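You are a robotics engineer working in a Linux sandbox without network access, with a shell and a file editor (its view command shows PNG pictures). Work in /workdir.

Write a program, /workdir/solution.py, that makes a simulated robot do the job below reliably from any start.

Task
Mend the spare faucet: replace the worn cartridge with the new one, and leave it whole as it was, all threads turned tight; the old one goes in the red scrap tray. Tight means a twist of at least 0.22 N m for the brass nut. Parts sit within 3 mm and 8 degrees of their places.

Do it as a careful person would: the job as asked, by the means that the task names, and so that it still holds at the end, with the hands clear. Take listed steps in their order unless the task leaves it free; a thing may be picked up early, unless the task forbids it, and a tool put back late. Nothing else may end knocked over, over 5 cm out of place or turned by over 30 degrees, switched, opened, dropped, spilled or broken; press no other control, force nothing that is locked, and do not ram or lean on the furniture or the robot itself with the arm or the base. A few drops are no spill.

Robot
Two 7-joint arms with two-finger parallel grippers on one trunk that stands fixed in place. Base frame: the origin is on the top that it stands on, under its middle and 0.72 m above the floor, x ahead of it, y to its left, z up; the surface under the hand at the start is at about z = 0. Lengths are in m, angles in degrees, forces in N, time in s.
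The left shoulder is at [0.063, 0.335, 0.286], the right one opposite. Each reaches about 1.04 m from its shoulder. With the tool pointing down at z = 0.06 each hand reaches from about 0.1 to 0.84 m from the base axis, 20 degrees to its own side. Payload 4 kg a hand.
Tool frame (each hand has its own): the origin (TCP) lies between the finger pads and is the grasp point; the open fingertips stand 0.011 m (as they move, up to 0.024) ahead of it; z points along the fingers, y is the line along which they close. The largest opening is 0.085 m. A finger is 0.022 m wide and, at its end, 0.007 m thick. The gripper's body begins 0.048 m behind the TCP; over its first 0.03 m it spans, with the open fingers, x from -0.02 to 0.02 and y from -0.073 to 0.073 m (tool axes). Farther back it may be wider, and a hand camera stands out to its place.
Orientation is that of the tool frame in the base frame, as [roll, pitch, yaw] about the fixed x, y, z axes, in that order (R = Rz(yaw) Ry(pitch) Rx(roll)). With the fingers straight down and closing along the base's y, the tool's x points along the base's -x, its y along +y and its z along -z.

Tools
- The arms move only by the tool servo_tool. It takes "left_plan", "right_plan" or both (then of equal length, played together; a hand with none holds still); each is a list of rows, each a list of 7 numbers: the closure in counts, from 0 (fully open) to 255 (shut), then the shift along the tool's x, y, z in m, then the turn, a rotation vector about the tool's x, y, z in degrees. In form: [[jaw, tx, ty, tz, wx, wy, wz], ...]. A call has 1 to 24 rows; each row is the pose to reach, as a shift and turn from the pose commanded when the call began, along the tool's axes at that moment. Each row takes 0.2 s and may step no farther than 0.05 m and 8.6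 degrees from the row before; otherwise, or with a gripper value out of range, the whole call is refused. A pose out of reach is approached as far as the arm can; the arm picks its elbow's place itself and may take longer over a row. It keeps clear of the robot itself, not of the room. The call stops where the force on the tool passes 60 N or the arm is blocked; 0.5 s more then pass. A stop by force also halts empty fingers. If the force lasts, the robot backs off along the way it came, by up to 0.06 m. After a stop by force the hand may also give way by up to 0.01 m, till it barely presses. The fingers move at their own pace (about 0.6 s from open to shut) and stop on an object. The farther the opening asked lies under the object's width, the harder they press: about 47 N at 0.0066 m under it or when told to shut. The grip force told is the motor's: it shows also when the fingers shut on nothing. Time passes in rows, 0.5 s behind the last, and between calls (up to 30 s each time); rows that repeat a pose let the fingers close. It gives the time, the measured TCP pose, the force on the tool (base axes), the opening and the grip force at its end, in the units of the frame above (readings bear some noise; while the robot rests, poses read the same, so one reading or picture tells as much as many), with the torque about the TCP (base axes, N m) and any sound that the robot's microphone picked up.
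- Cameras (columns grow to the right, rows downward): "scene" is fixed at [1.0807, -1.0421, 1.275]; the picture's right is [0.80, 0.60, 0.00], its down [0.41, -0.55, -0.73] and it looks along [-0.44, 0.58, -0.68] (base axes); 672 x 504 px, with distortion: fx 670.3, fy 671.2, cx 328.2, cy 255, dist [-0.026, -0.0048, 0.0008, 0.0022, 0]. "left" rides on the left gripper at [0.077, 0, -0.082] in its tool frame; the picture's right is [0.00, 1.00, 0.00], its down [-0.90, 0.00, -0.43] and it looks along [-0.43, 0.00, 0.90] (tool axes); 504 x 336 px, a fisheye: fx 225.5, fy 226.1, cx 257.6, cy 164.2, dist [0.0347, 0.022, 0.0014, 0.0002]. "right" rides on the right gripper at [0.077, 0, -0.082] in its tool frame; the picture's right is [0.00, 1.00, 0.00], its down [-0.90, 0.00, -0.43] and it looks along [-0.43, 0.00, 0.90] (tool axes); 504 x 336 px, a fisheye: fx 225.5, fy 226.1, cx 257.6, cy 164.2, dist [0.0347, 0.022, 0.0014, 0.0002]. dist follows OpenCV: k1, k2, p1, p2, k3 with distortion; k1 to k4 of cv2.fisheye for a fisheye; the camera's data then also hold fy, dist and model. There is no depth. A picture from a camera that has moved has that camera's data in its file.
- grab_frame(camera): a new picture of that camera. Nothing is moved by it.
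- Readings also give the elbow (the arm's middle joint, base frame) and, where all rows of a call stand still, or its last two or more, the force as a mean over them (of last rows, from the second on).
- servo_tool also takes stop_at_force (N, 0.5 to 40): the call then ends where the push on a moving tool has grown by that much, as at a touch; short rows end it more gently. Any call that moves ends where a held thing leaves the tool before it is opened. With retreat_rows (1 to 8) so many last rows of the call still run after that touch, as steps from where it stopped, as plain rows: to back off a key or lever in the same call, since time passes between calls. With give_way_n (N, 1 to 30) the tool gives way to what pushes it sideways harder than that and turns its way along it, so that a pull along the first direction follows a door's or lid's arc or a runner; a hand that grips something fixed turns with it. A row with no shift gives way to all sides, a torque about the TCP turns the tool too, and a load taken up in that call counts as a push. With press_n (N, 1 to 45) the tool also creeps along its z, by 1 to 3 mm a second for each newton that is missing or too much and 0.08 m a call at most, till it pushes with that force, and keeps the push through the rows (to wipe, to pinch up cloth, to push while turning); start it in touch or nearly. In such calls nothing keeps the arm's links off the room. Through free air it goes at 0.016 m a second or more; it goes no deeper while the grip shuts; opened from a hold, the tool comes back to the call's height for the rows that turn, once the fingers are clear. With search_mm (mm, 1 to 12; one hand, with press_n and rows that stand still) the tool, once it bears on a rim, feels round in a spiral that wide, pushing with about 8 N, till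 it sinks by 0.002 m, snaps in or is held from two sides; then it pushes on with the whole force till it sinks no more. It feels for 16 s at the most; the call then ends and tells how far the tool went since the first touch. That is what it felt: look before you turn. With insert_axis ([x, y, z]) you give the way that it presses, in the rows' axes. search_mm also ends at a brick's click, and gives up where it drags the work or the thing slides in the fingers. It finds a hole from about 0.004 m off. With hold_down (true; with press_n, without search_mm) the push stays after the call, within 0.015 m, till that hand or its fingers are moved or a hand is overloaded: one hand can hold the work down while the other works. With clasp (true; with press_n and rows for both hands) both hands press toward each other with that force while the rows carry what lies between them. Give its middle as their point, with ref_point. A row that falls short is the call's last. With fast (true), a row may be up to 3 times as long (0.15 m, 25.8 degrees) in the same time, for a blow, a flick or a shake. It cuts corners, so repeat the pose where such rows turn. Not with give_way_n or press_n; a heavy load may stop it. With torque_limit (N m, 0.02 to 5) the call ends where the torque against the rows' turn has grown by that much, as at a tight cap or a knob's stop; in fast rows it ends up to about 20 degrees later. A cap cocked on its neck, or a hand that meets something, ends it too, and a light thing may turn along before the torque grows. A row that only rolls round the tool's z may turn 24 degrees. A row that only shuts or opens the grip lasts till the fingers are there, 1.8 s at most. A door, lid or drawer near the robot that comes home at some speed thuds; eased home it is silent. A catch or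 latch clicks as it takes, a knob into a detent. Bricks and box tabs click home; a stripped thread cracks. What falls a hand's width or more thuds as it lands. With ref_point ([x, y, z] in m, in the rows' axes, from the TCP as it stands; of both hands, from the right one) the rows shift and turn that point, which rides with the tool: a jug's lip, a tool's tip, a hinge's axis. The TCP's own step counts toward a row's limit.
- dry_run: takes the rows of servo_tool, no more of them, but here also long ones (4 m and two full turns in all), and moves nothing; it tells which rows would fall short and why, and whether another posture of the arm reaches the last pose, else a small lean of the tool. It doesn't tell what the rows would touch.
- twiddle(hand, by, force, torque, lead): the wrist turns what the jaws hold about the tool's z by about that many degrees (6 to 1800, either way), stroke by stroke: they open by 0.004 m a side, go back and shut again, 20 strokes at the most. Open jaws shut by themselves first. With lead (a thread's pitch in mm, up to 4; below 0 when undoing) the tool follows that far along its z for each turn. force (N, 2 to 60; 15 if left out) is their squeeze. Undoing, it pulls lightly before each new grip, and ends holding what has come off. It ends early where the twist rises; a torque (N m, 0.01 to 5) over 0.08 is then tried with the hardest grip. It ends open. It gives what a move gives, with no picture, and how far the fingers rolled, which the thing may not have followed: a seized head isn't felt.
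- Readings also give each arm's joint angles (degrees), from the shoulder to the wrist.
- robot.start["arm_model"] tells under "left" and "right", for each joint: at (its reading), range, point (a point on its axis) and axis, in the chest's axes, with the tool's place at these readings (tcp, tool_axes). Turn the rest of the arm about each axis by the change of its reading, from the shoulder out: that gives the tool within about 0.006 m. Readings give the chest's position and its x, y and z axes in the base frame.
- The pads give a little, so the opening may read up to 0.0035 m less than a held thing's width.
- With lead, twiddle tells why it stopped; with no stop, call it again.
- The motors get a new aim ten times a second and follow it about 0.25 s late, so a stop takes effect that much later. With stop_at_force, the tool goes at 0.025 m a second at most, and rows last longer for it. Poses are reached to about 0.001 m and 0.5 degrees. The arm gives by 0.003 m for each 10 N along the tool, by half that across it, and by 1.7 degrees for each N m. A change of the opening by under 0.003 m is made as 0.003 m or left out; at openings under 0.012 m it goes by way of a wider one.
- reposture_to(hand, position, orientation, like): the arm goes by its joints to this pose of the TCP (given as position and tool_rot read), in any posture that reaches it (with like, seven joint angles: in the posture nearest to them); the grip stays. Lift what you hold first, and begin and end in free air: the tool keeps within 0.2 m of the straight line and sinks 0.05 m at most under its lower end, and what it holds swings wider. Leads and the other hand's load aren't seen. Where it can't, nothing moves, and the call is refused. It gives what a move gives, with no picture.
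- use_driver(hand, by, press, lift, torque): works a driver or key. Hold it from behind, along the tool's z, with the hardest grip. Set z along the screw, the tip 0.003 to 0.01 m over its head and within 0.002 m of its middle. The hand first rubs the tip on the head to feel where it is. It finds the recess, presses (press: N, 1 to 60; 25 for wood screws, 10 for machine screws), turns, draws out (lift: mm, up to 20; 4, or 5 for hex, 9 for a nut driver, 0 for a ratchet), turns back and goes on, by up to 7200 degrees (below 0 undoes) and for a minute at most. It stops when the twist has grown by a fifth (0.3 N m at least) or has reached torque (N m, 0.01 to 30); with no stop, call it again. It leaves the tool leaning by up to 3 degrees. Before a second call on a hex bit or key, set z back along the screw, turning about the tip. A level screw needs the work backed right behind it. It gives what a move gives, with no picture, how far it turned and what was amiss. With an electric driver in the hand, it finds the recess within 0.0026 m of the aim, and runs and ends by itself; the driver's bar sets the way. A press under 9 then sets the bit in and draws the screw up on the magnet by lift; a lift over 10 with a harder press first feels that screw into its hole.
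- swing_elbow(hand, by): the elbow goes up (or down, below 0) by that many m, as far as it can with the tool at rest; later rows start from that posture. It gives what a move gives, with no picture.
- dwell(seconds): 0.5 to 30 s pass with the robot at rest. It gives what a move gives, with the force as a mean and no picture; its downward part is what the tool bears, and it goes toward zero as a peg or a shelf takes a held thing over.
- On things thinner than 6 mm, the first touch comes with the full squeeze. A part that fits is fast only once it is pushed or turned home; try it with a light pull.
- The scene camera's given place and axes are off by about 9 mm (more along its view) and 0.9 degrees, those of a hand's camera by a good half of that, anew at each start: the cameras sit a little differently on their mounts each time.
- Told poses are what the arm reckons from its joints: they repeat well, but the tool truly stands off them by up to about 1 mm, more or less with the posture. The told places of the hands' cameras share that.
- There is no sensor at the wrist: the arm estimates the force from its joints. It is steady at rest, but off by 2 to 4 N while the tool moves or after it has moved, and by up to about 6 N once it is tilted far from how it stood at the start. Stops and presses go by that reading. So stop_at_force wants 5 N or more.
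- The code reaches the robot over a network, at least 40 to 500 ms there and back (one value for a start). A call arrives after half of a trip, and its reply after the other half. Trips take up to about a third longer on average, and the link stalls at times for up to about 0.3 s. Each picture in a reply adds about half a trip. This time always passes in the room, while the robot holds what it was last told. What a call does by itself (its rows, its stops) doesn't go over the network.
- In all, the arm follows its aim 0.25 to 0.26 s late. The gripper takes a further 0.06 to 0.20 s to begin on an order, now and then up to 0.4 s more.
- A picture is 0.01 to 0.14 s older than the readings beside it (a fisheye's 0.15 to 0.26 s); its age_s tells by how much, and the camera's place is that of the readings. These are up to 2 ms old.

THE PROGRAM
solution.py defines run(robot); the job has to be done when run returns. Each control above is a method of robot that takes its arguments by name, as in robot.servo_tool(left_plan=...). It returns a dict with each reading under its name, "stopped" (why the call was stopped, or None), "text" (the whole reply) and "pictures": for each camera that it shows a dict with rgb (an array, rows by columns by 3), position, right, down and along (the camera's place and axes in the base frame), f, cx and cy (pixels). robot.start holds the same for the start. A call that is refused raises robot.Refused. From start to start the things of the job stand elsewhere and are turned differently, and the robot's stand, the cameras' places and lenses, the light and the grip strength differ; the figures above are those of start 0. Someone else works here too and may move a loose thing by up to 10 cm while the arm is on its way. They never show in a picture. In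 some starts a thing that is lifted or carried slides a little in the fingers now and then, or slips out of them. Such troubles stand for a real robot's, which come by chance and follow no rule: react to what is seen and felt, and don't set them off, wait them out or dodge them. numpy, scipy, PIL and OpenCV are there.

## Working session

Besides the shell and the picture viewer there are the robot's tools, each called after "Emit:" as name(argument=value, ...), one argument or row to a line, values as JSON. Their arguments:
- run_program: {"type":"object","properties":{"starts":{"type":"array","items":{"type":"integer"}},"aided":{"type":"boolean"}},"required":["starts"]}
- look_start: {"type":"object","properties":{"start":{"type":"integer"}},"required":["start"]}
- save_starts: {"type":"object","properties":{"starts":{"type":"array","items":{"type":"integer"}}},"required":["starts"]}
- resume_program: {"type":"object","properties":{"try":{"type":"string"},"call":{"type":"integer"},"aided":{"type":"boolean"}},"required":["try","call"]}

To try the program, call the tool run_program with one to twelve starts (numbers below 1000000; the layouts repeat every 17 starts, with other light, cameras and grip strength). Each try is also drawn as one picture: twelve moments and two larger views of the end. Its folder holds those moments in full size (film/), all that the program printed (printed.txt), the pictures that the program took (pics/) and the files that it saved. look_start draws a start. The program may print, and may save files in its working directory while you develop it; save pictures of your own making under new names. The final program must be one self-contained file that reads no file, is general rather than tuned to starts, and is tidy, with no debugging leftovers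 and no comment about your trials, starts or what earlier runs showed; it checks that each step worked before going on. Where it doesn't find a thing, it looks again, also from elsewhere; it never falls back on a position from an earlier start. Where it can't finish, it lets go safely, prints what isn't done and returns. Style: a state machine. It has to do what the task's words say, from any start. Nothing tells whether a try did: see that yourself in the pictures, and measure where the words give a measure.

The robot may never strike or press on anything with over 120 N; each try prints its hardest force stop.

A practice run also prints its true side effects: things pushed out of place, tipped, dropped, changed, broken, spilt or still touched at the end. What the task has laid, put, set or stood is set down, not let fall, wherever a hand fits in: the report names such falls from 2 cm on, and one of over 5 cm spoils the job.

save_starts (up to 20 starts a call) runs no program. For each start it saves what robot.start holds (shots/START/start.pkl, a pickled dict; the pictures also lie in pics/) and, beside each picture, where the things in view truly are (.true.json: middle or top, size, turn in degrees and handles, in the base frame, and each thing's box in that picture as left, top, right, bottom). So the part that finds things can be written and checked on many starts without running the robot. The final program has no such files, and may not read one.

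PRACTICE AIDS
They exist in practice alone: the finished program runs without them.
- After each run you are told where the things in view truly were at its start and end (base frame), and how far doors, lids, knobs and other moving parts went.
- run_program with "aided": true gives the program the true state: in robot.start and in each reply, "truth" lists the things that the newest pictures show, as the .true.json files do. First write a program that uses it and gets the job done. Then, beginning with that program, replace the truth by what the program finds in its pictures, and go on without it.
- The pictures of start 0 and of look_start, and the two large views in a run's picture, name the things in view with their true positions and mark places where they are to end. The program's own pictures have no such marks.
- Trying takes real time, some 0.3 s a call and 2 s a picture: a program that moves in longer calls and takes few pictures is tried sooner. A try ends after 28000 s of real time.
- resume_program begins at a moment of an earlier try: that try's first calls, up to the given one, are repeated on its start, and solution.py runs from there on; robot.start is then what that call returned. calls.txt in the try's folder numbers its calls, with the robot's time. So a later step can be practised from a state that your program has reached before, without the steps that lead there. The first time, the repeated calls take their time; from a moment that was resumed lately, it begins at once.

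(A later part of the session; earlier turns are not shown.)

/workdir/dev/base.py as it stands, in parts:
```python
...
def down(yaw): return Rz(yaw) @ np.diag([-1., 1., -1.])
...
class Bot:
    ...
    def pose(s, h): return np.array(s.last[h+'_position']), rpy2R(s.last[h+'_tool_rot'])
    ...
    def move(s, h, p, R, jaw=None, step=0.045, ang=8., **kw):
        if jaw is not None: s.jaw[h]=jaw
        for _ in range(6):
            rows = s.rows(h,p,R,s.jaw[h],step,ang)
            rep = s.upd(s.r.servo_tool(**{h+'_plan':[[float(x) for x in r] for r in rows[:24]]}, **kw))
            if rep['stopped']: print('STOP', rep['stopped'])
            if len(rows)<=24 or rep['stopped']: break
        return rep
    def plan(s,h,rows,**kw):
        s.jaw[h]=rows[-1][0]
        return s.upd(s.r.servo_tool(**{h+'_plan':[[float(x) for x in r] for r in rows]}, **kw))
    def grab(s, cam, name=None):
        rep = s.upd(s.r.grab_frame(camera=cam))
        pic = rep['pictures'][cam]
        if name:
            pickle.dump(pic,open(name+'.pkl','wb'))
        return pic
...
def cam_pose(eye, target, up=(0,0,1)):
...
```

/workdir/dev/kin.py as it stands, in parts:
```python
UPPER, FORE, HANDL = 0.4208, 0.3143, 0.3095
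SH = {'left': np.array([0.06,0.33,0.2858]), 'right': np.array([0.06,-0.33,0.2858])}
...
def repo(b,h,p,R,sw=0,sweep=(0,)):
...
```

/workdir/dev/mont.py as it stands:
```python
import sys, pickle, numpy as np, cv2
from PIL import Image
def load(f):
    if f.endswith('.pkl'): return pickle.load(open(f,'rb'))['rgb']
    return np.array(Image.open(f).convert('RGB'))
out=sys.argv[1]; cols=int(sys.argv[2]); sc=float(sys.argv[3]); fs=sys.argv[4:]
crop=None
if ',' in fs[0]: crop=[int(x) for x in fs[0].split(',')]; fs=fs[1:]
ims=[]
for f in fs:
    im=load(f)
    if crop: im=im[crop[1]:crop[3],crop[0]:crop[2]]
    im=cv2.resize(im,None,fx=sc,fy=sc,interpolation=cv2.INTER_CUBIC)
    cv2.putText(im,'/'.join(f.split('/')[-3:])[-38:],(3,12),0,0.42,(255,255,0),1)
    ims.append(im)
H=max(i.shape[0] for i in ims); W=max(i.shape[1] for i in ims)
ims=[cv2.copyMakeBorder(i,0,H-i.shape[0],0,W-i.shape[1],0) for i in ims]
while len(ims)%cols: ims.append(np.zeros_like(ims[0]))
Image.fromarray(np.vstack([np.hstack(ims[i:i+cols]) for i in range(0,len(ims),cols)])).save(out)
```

View /tmp/m1.png

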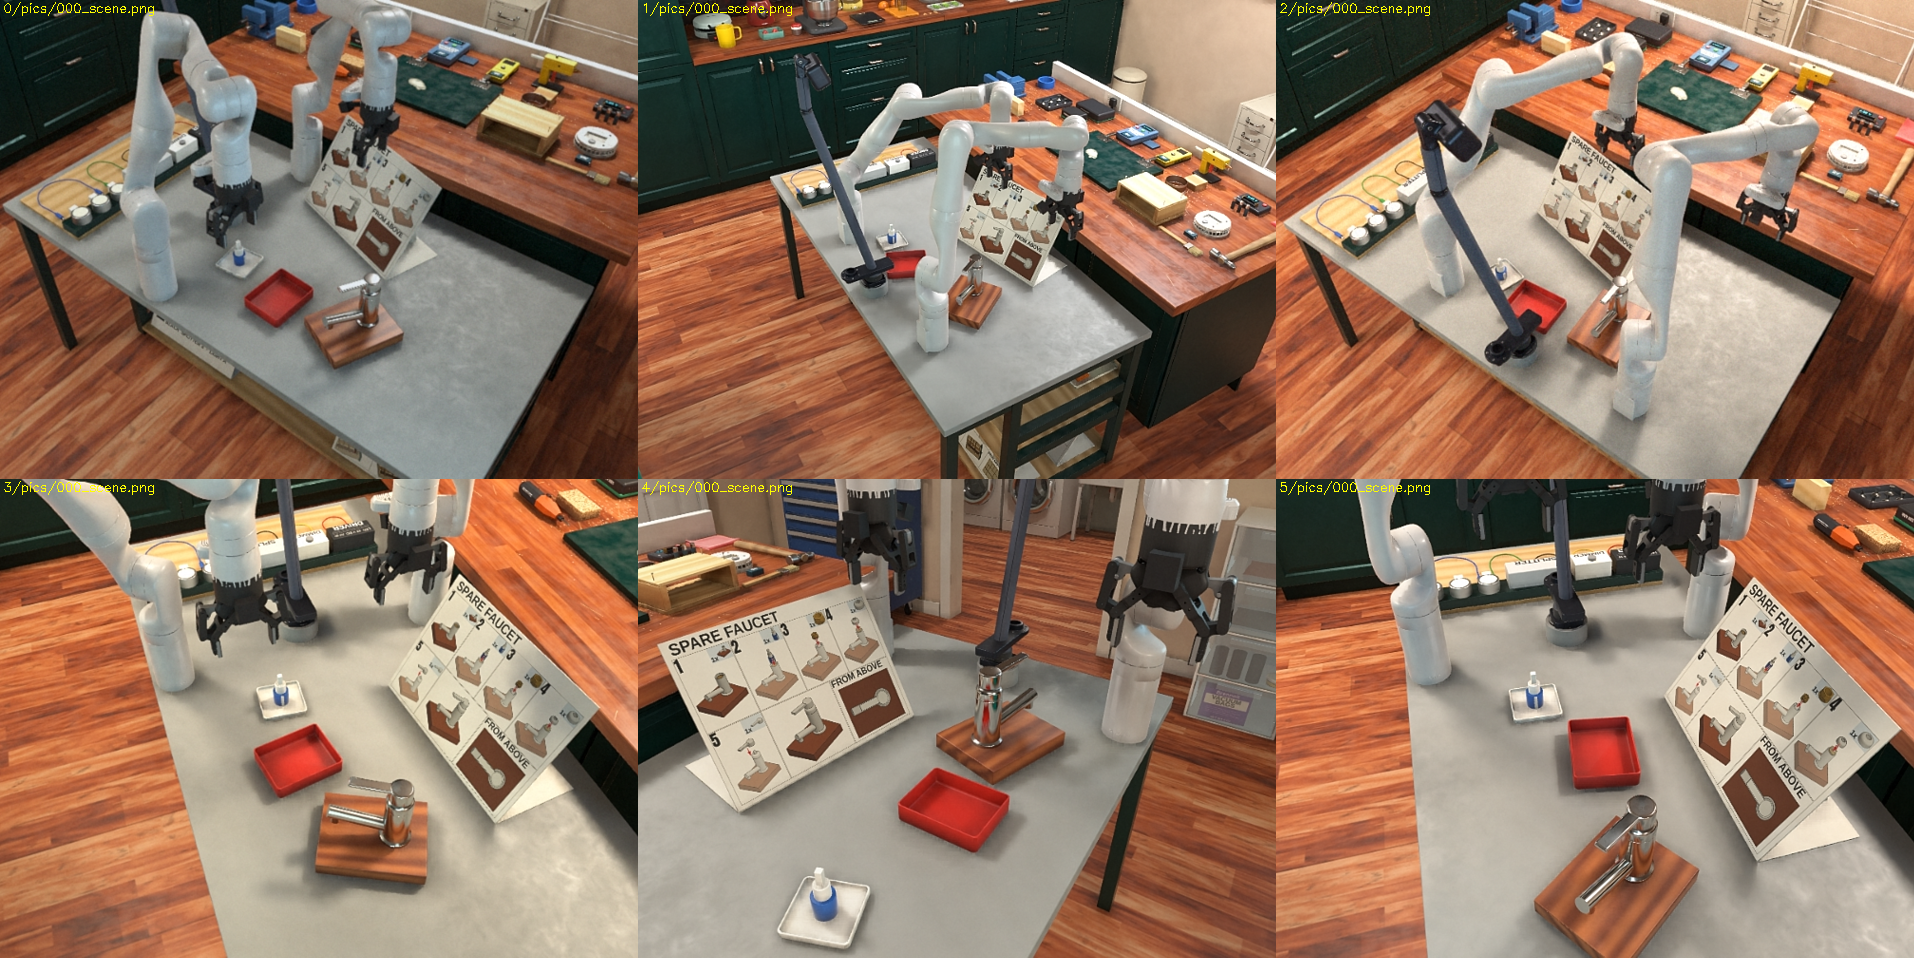

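View /tmp/m2.png

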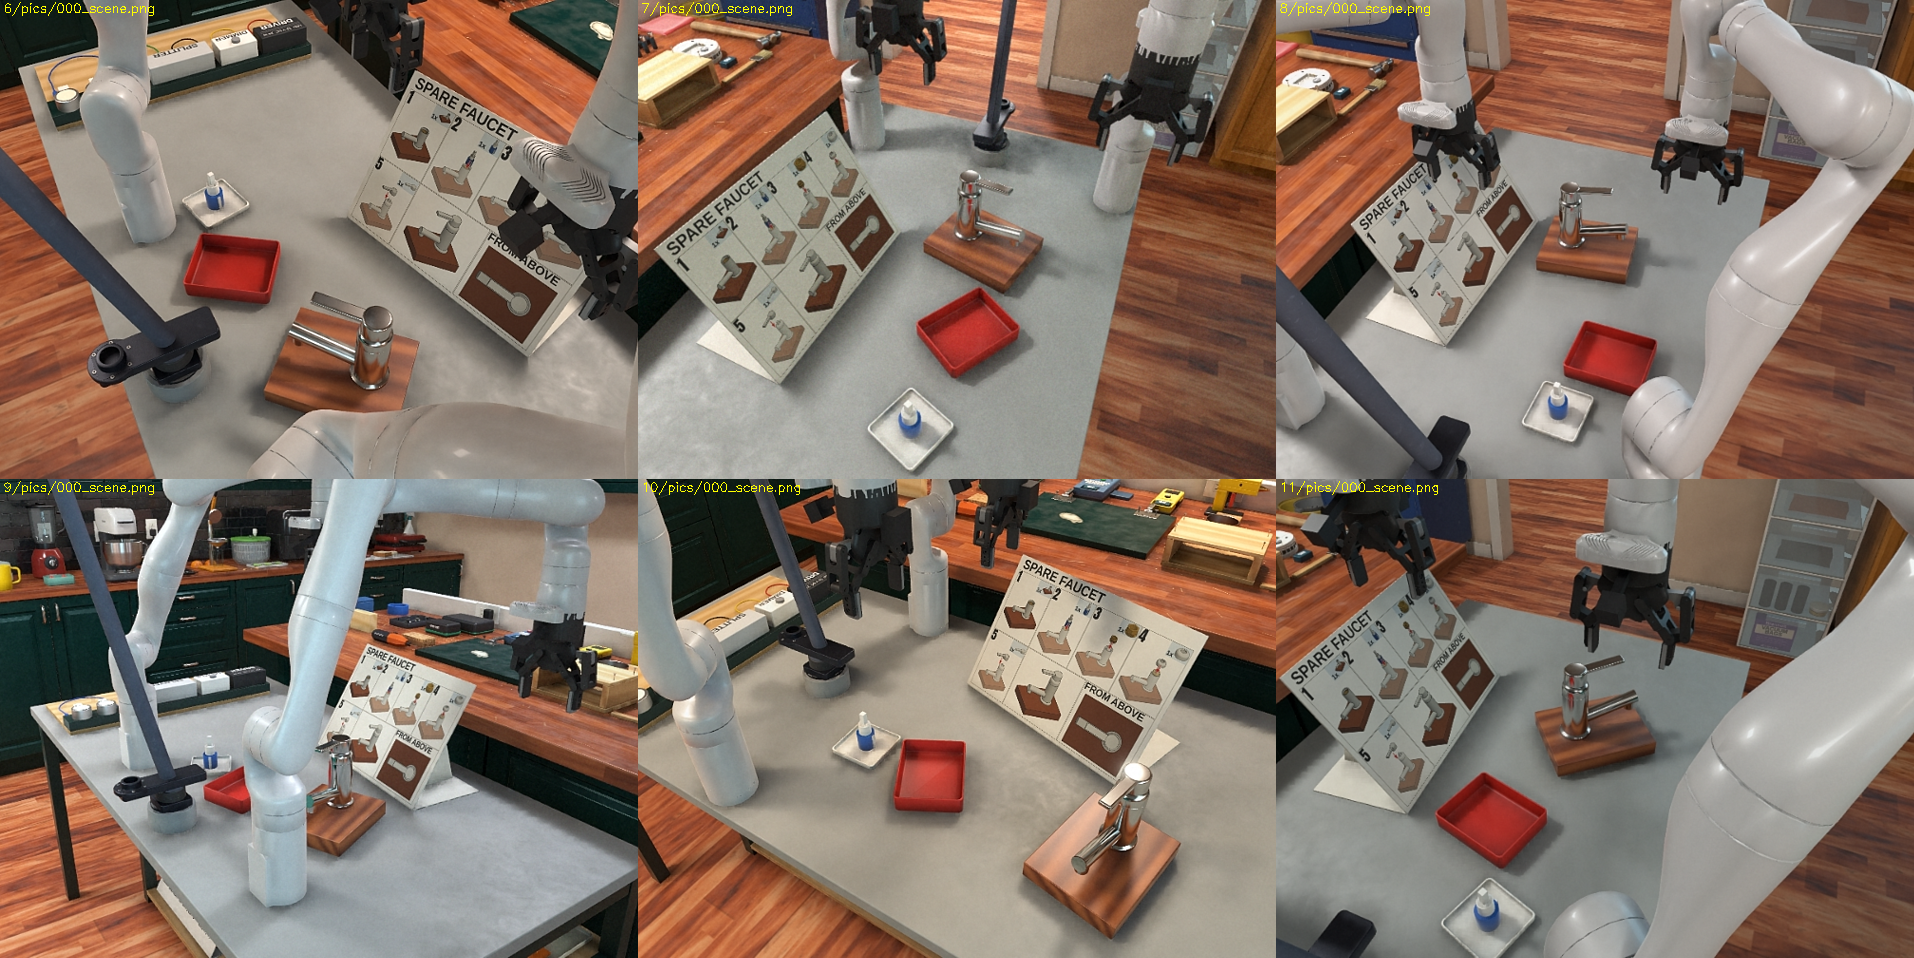

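View /tmp/m3.png

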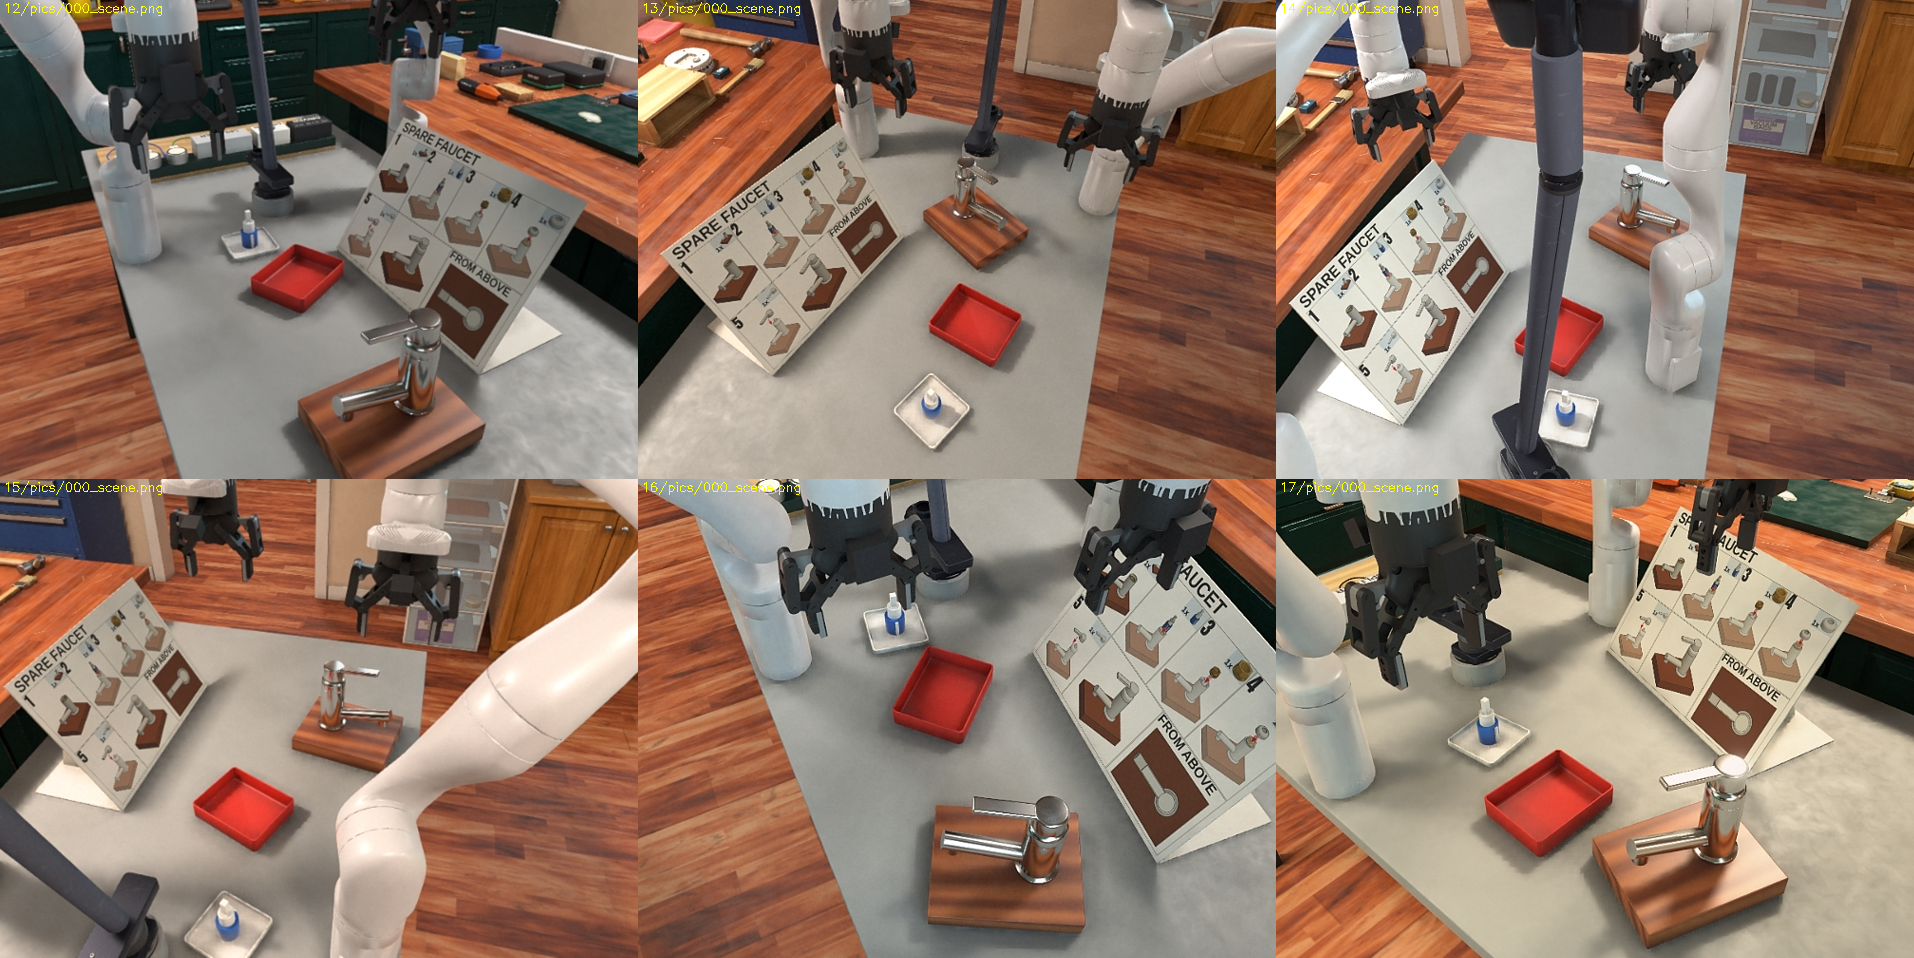

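```bash
cd /workdir; python3 dev/mont.py /tmp/m1.png 4 0.95 runs/002_start0/{f1,f2,f3,cart1,cart2,cart3}.pkl runs/004_start0/{a1,a4,h1,h4}.pkl runs/005_start0/{b0,b1,b2,b3,c0,c1}.pkl;  python3 dev/mont.py /tmp/m2.png 4 0.95 runs/006_start0/{d0,d1,d2}.pkl runs/009_start0/{e0,e1,e2}.pkl runs/010_start0/{b0,b1,b2,c0,c1,c2}.pkl runs/011_start0/{a0,a1,a2,a3}.pkl
```

```text
(no output)
```

View /tmp/m1.png

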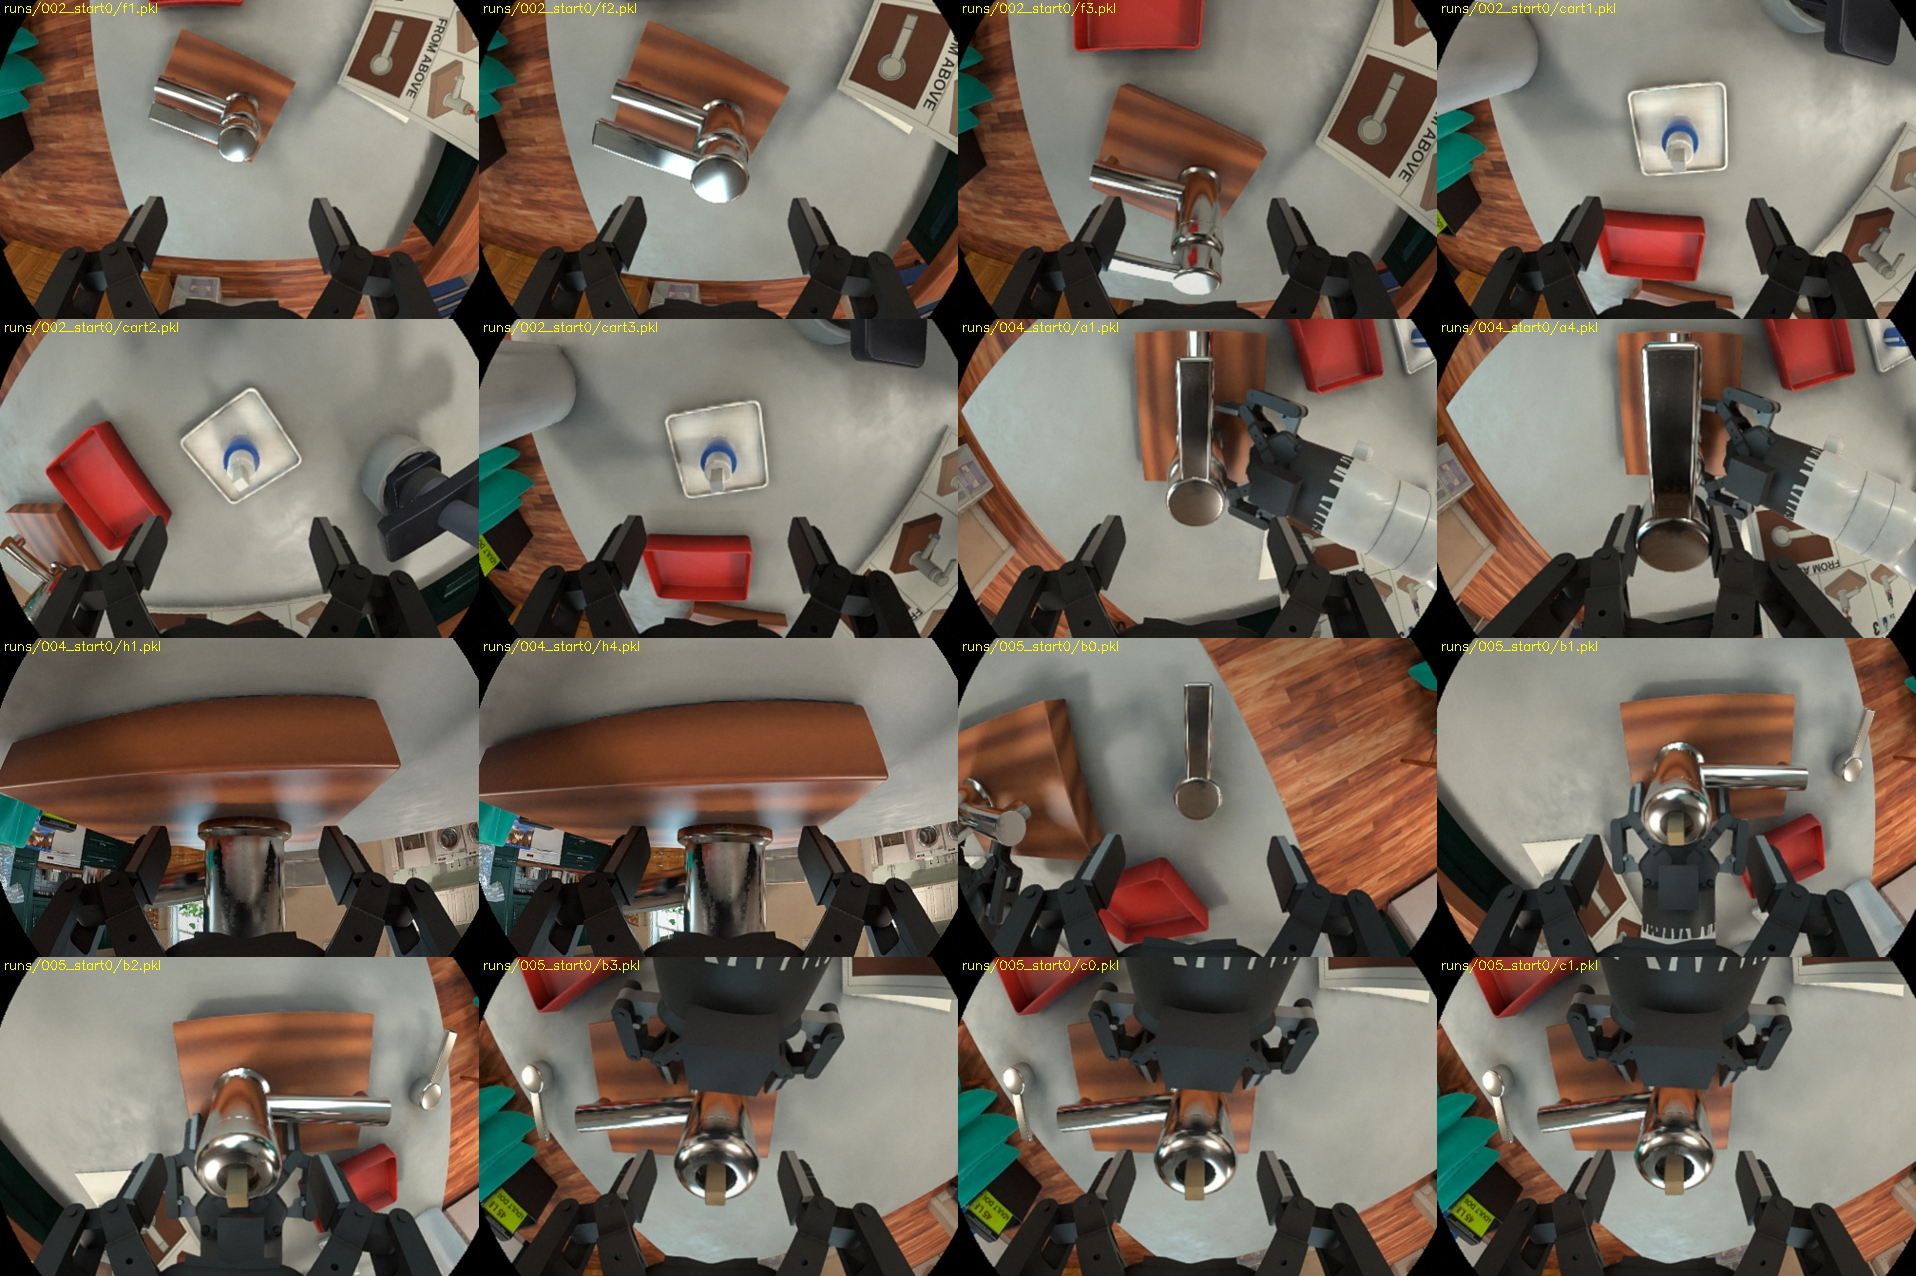

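View /tmp/m2.png

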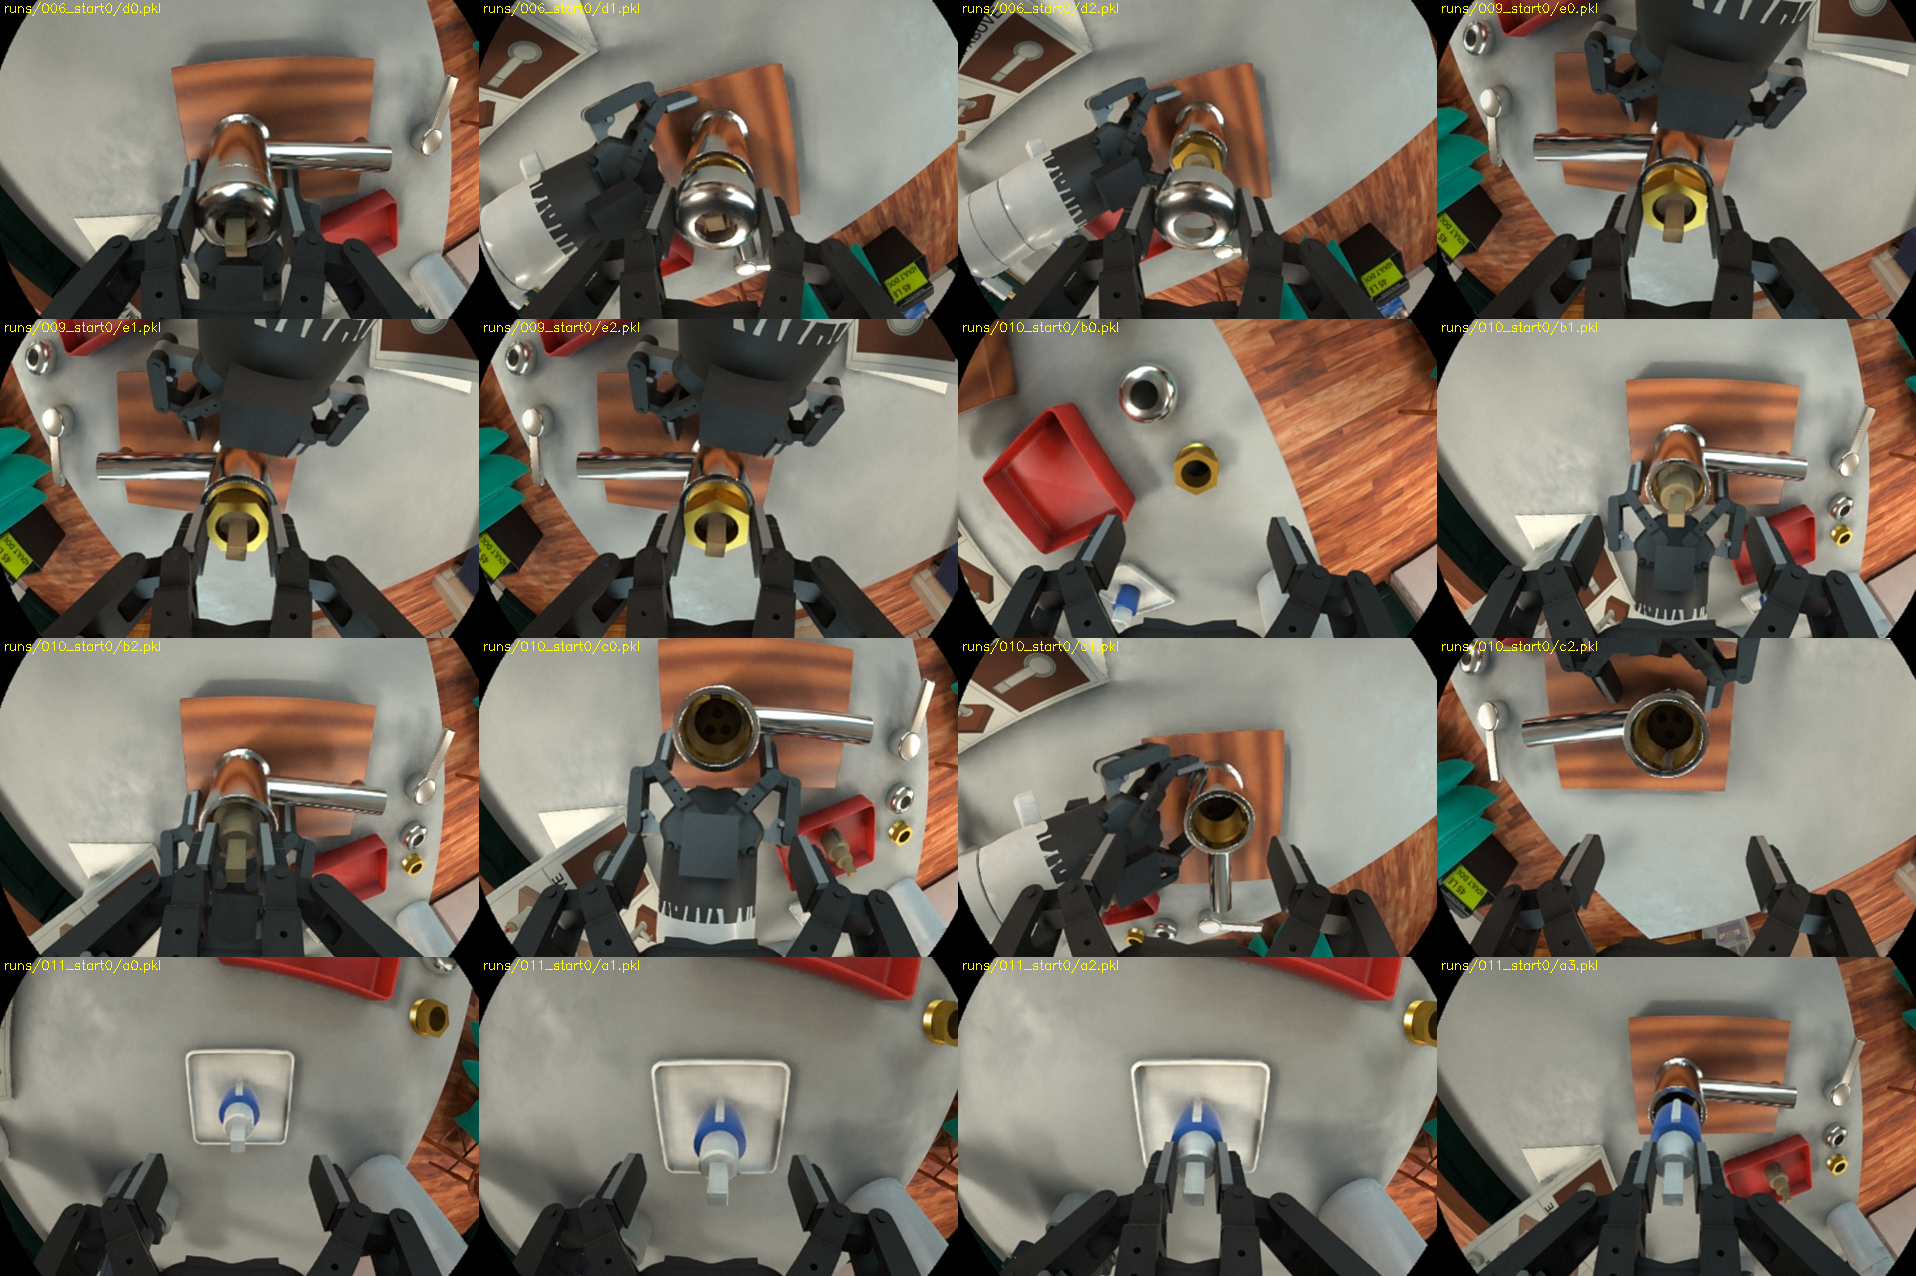

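```bash
cd /workdir; cat dev/base.py dev/kin.py > solution.py; cat >> solution.py <<'E'
def vert(az): return down(az+180)
def swivel(b,h):
    p,R=b.pose(h); W=p-HANDL*R[:,2]; d=W-SH[h]; u=d/np.linalg.norm(d)
    n=np.array([0,0,1.])-u[2]*u; n/=np.linalg.norm(n); m=np.cross(n,u); e=np.array(b.last[h+'_elbow'])-SH[h]
    return np.degrees(np.arctan2(e@m,e@n))
def log(b,h,tag):
    print(tag,'t',b.last['time_s'],np.round(b.last[h+'_position'],4),np.round(b.last[h+'_tool_rot'],1),'q',b.last[h+'_joint angles'],'sw %.0f'%swivel(b,h),b.last['stopped'])
def run(robot):
    b=Bot(robot)
    log(b,'left','start'); log(b,'right','start')
    repo(b,'left',[0.40,0.12,0.42],vert(0)); log(b,'left','repo')
    eye=np.array([0.40,-0.20,0.52])
    p,R=cam_pose(eye,[0.40,0.12,0.52]); repo(b,'right',p,R,sweep=(0,-30,30,-60,60)); log(b,'right','repo')
    b.grab('right','h0')
    b.plan('left',[[0,0,0,0,0,0,22.5*k] for k in range(1,5)]); log(b,'left','roll90'); b.grab('right','h1')
    b.plan('left',[[255,0,0,0,0,0,-22.5*k] for k in range(1,9)]); log(b,'left','roll-180'); b.grab('right','h2')
    b.plan('left',[[0,0,0,0,0,0,22.5*k] for k in range(1,5)]); log(b,'left','roll90')
    for i,eye in enumerate([np.array([0.25,-0.15,0.30]),np.array([0.33,-0.02,0.33])]):
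        p,R=cam_pose(eye,[-0.03,0,0.15])
        if i==1: repo(b,'left',[0.35,0.40,0.45],vert(0))
        try:
            repo(b,'right',p,R,sweep=(0,-30,30,-60,60)); log(b,'right','mast'); b.grab('right','m%d'%i)
        except Exception as e: print('no',e)
    repo(b,'right',[0.45,-0.2,0.40],vert(20)); log(b,'right','repo')
    for k in range(3):
        b.plan('right',[[0,0,0,0,0,0,20*k] for k in range(1,8)]); log(b,'right','roll+140')
        b.plan('right',[[0,0,0,0,0,0,-20*k] for k in range(1,15)]); log(b,'right','roll-280')
        b.plan('right',[[0,0,0,0,0,0,20*k] for k in range(1,8)]); log(b,'right','roll+140')
    for p,az in [([0.65,-0.05,0.3],100),([0.4,-0.25,0.12],100),([0.2,-0.12,0.15],150),([0.2,-0.12,0.15],30),([0.2,-0.12,0.15],-70),([0.5,-0.3,0.3],-100),([0.65,-0.05,0.3],-100),([0.45,-0.2,0.40],20)]:
        b.move('right',p,vert(az)); log(b,'right','move')
    repo(b,'right',[0.45,-0.2,0.40],vert(20),sw=30); log(b,'right','repo sw30')
    b.move('right',[0.45,-0.2,0.35],vert(20)); log(b,'right','move')
    b.move('right',[0.55,-0.2,0.35],vert(20)); log(b,'right','move')
    repo(b,'right',[0.45,-0.2,0.40],vert(20),sw=-30); log(b,'right','repo sw-30')
    b.move('right',[0.45,-0.2,0.35],vert(20)); log(b,'right','move')
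    b.move('right',[0.55,-0.2,0.35],vert(20)); log(b,'right','move')
    print(b.last['text'])
E
```

```text
(no output)
```

Emit:
run_program(
  starts=[3],
  aided=true,
)

```text
start 3: the program crashed; ended at 10 s after 2 calls; force stops 0; side effects: none; picture: runs/020_start3/film.png
truly, at the start (base frame, m): spare faucet body middle [0.631, -0.067, 0.066], turned -27.0 degrees; new cartridge middle [0.226, -0.117, 0.045], turned -6.0 degrees; chrome dome middle [0.649, -0.031, 0.143], turned -27.0 degrees; chrome handle middle [0.633, -0.062, 0.173], turned -27.0 degrees; fct scrap top [0.408, -0.14, 0.004], turned 99.0 degrees; faucet leaflet middle [0.461, 0.246, 0.133], turned 5.0 degrees; red scrap tray middle [0.408, -0.14, 0.018], turned 99.0 degrees; white spares tray middle [0.224, -0.117, 0.006], turned -6.0 degrees
truly, at the end (base frame, m): spare faucet body middle [0.631, -0.067, 0.066], turned -27.0 degrees; new cartridge middle [0.226, -0.117, 0.045], turned -6.0 degrees; chrome dome middle [0.649, -0.031, 0.143], turned -27.0 degrees; chrome handle middle [0.633, -0.062, 0.173], turned -27.0 degrees; fct scrap top [0.408, -0.14, 0.004], turned 99.0 degrees; red scrap tray middle [0.408, -0.14, 0.018], turned 99.0 degrees; faucet leaflet middle [0.461, 0.246, 0.133], turned 5.0 degrees; white spares tray middle [0.224, -0.117, 0.006], turned -6.0 degrees
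start t 0.0 [0.3659 0.0873 0.3556] [ 180.    0. -180.] q [23.0, 11.8, -19.3, 85.0, 3.9, 83.9, 137.7] sw 7 None
start t 0.0 [ 0.4047 -0.2184  0.3632] [ 1.8e+02  1.0e-01 -1.8e+02] q [-38.8, 26.4, -86.6, 87.4, 26.4, 90.7, 133.0] sw -39 None
like [ 32.  12.   0.  72.   0.  96. -32.]
repo t 9.3 [0.3997 0.1202 0.4203] [ 1.799e+02 -1.000e-01 -2.000e-01] q [34.2, 11.7, 3.7, 72.5, -0.8, 95.7, -30.6] sw 0 None
like [-41.  41. -48. 126. -88.  87. 155.]
Traceback (most recent call last):
  File "solution.py", line 103, in run
    p,R=cam_pose(eye,[0.40,0.12,0.52]); repo(b,'right',p,R,sweep=(0,-30,30,-60,60)); log(b,'right','repo')
                                        ~~~~^^^^^^^^^^^^^^^^^^^^^^^^^^^^^^^^^^^^^^^
  File "solution.py", line 90, in repo
    return b.upd(b.r.reposture_to(hand=h,position=[float(x) for x in p],orientation=[float(x) for x in R2rpy(R)],like=[float(x) for x in best[1]]))
                 ~~~~~~~~~~~~~~~~^^^^^^^^^^^^^^^^^^^^^^^^^^^^^^^^^^^^^^^^^^^^^^^^^^^^^^^^^^^^^^^^^^^^^^^^^^^^^^^^^^^^^^^^^^^^^^^^^^^^^^^^^^^^^^^^^
Refused: it found no way there; nothing moved
```

```bash
cd /workdir; python3 - <<'E'
s=open('solution.py').read()
s=s.replace("""    repo(b,'left',[0.40,0.12,0.42],vert(0)); log(b,'left','repo')
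    eye=np.array([0.40,-0.20,0.52])
    p,R=cam_pose(eye,[0.40,0.12,0.52]); repo(b,'right',p,R,sweep=(0,-30,30,-60,60)); log(b,'right','repo')
""","""    repo(b,'left',[0.42,0.02,0.30],vert(0)); log(b,'left','repo')
    eye=np.array([0.42,-0.30,0.42])
    p,R=cam_pose(eye,[0.42,0.02,0.28],up=(0,0,-1))
    b.move('right',[0.42,-0.33,0.4],vert(-150)); b.move('right',[0.42,-0.33,0.4],vert(-90)); b.move('right',p,R); log(b,'right','repo')
""")
s=s.replace("p,R=cam_pose(eye,[-0.03,0,0.15])","p,R=cam_pose(eye,[-0.03,0,0.10],up=(0,0,-1))")
s=s.replace("repo(b,'right',p,R,sweep=(0,-30,30,-60,60)); log(b,'right','mast')","b.move('right',p,R); log(b,'right','mast')")
s=s.replace("        if i==1: repo(b,'left',[0.35,0.40,0.45],vert(0))","        if i==0: b.move('left',[0.42,0.02,0.45],vert(0)); repo(b,'left',[0.35,0.40,0.45],vert(0))")
open('solution.py','w').write(s)
E
```

```text
(no output)
```

Emit:
run_program(
  starts=[3],
  aided=true,
)

```text
start 3: the program ran to its end; ended at 116 s after 40 calls; force stops 0; side effects: none; picture: runs/021_start3/film.png
truly, at the start (base frame, m): spare faucet body middle [0.631, -0.067, 0.066], turned -27.0 degrees; new cartridge middle [0.226, -0.117, 0.045], turned -6.0 degrees; chrome dome middle [0.649, -0.031, 0.143], turned -27.0 degrees; chrome handle middle [0.633, -0.062, 0.173], turned -27.0 degrees; fct scrap top [0.408, -0.14, 0.004], turned 99.0 degrees; faucet leaflet middle [0.461, 0.246, 0.133], turned 5.0 degrees; red scrap tray middle [0.408, -0.14, 0.018], turned 99.0 degrees; white spares tray middle [0.224, -0.117, 0.006], turned -6.0 degrees
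truly, at the end (base frame, m): spare faucet body middle [0.631, -0.067, 0.066], turned -27.0 degrees; new cartridge middle [0.226, -0.117, 0.045], turned -6.0 degrees; chrome dome middle [0.649, -0.031, 0.143], turned -27.0 degrees; chrome handle middle [0.633, -0.062, 0.173], turned -27.0 degrees; fct scrap top [0.408, -0.14, 0.004], turned 99.0 degrees; red scrap tray middle [0.408, -0.14, 0.018], turned 99.0 degrees; faucet leaflet middle [0.461, 0.246, 0.133], turned 5.0 degrees
15.1, -13.7, 108.3, 77.1] sw 7 None
move t 82.2 [ 0.3998 -0.2511  0.1185] [ 1.798e+02 -1.000e-01  1.001e+02] q [27.0, 22.0, 18.3, 121.1, -11.1, 38.3, 99.0] sw 6 None
move t 84.6 [ 0.2    -0.12    0.1511] [ 1.8e+02 -1.0e-01  1.5e+02] q [53.5, 7.3, -2.5, 133.3, 0.3, 39.5, 93.7] sw -1 None
move t 88.6 [ 0.201  -0.1196  0.1503] [-1.799e+02 -1.000e-01  2.990e+01] q [68.9, 7.2, 14.5, 133.8, -2.9, 39.2, -22.3] sw 1 None
move t 92.0 [ 0.1999 -0.1198  0.1496] [ 1.799e+02  1.000e-01 -7.000e+01] q [78.2, 7.3, 24.8, 134.1, -5.1, 39.3, -119.6] sw 3 None
move t 94.7 [ 0.5    -0.2987  0.3008] [179.8  -0.2 -99.7] q [37.1, 23.0, 49.1, 85.8, -17.2, 79.3, -86.7] sw 21 None
move t 97.3 [ 0.6508 -0.0508  0.2998] [ 180.     0.  -100.3] q [30.2, 57.6, 38.7, 16.1, -34.0, 109.4, -120.0] sw 30 None
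move t 101.3 [ 0.4496 -0.2008  0.3997] [180.   -0.4  20.3] q [33.4, 12.9, 20.4, 75.2, -4.5, 92.2, 6.6] sw 5 None
like [ 61.  22.  67.  74. -21.  96.  22.]
repo sw30 t 104.2 [ 0.4503 -0.2     0.3996] [179.8   0.2  19.9] q [60.9, 19.2, 63.3, 75.4, -17.0, 95.6, 19.4] sw 25 None
move t 105.4 [ 0.4496 -0.1999  0.3499] [-179.8    0.    20. ] q [61.6, 19.3, 61.9, 84.4, -17.2, 86.4, 20.0] sw 23 None
move t 107.0 [ 0.5497 -0.2001  0.3505] [-179.7    0.    19.9] q [43.6, 33.7, 58.0, 64.3, -28.5, 95.6, 26.4] sw 35 None
like [-24.  22. -67.  74.  21.  96. -19.]
repo sw-30 t 113.2 [ 0.4497 -0.1999  0.4002] [179.8   0.2  20.1] q [-20.4, 23.0, -62.0, 72.5, 20.4, 96.0, -17.3] sw -30 None
move t 114.4 [ 0.4507 -0.2006  0.3494] [-179.7    0.    20.2] q [-22.3, 23.5, -61.1, 81.6, 20.2, 86.7, -17.7] sw -28 None
move t 116.0 [ 0.55   -0.1994  0.3502] [ 1.798e+02 -1.000e-01  1.970e+01] q [-11.0, 36.1, -55.0, 61.6, 29.2, 95.1, -15.7] sw -38 None
time_s: 116.0
left_position: [0.3502, 0.4001, 0.4498]
left_tool_rot: [179.9, -0.2, -0.1]
left_wrist_force: [0.4, -1.6, 1.7]
left_moment: [0.24, -0.15, -0.14]
left_grip_width: 0.0849
left_finger_force: 0.1
left_joint angles: [-3.1, -2.0, 10.4, 82.3, 0.2, 99.6, 13.6]
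left_elbow: [0.0459, 0.3352, 0.7058]
right_position: [0.55, -0.1994, 0.3502]
right_tool_rot: [179.8, -0.1, 19.7]
right_wrist_force: [-2.2, -1.5, -0.2]
right_moment: [0.09, -0.24, 0.16]
right_grip_width: 0.0853
right_finger_force: 0.0
right_joint angles: [-11.0, 36.1, -55.0, 61.6, 29.2, 95.1, -15.7]
right_elbow: [0.2977, -0.3841, 0.629]
right joints allow a turn about the tool's z of: [180.0, -210.0]
chest position: [0.0001, -0.0, 0.2856]
chest axes: [[1.0, 0.0001, 0.0], [-0.0001, 1.0, 0.0], [0.0, 0.0, 1.0]]
```

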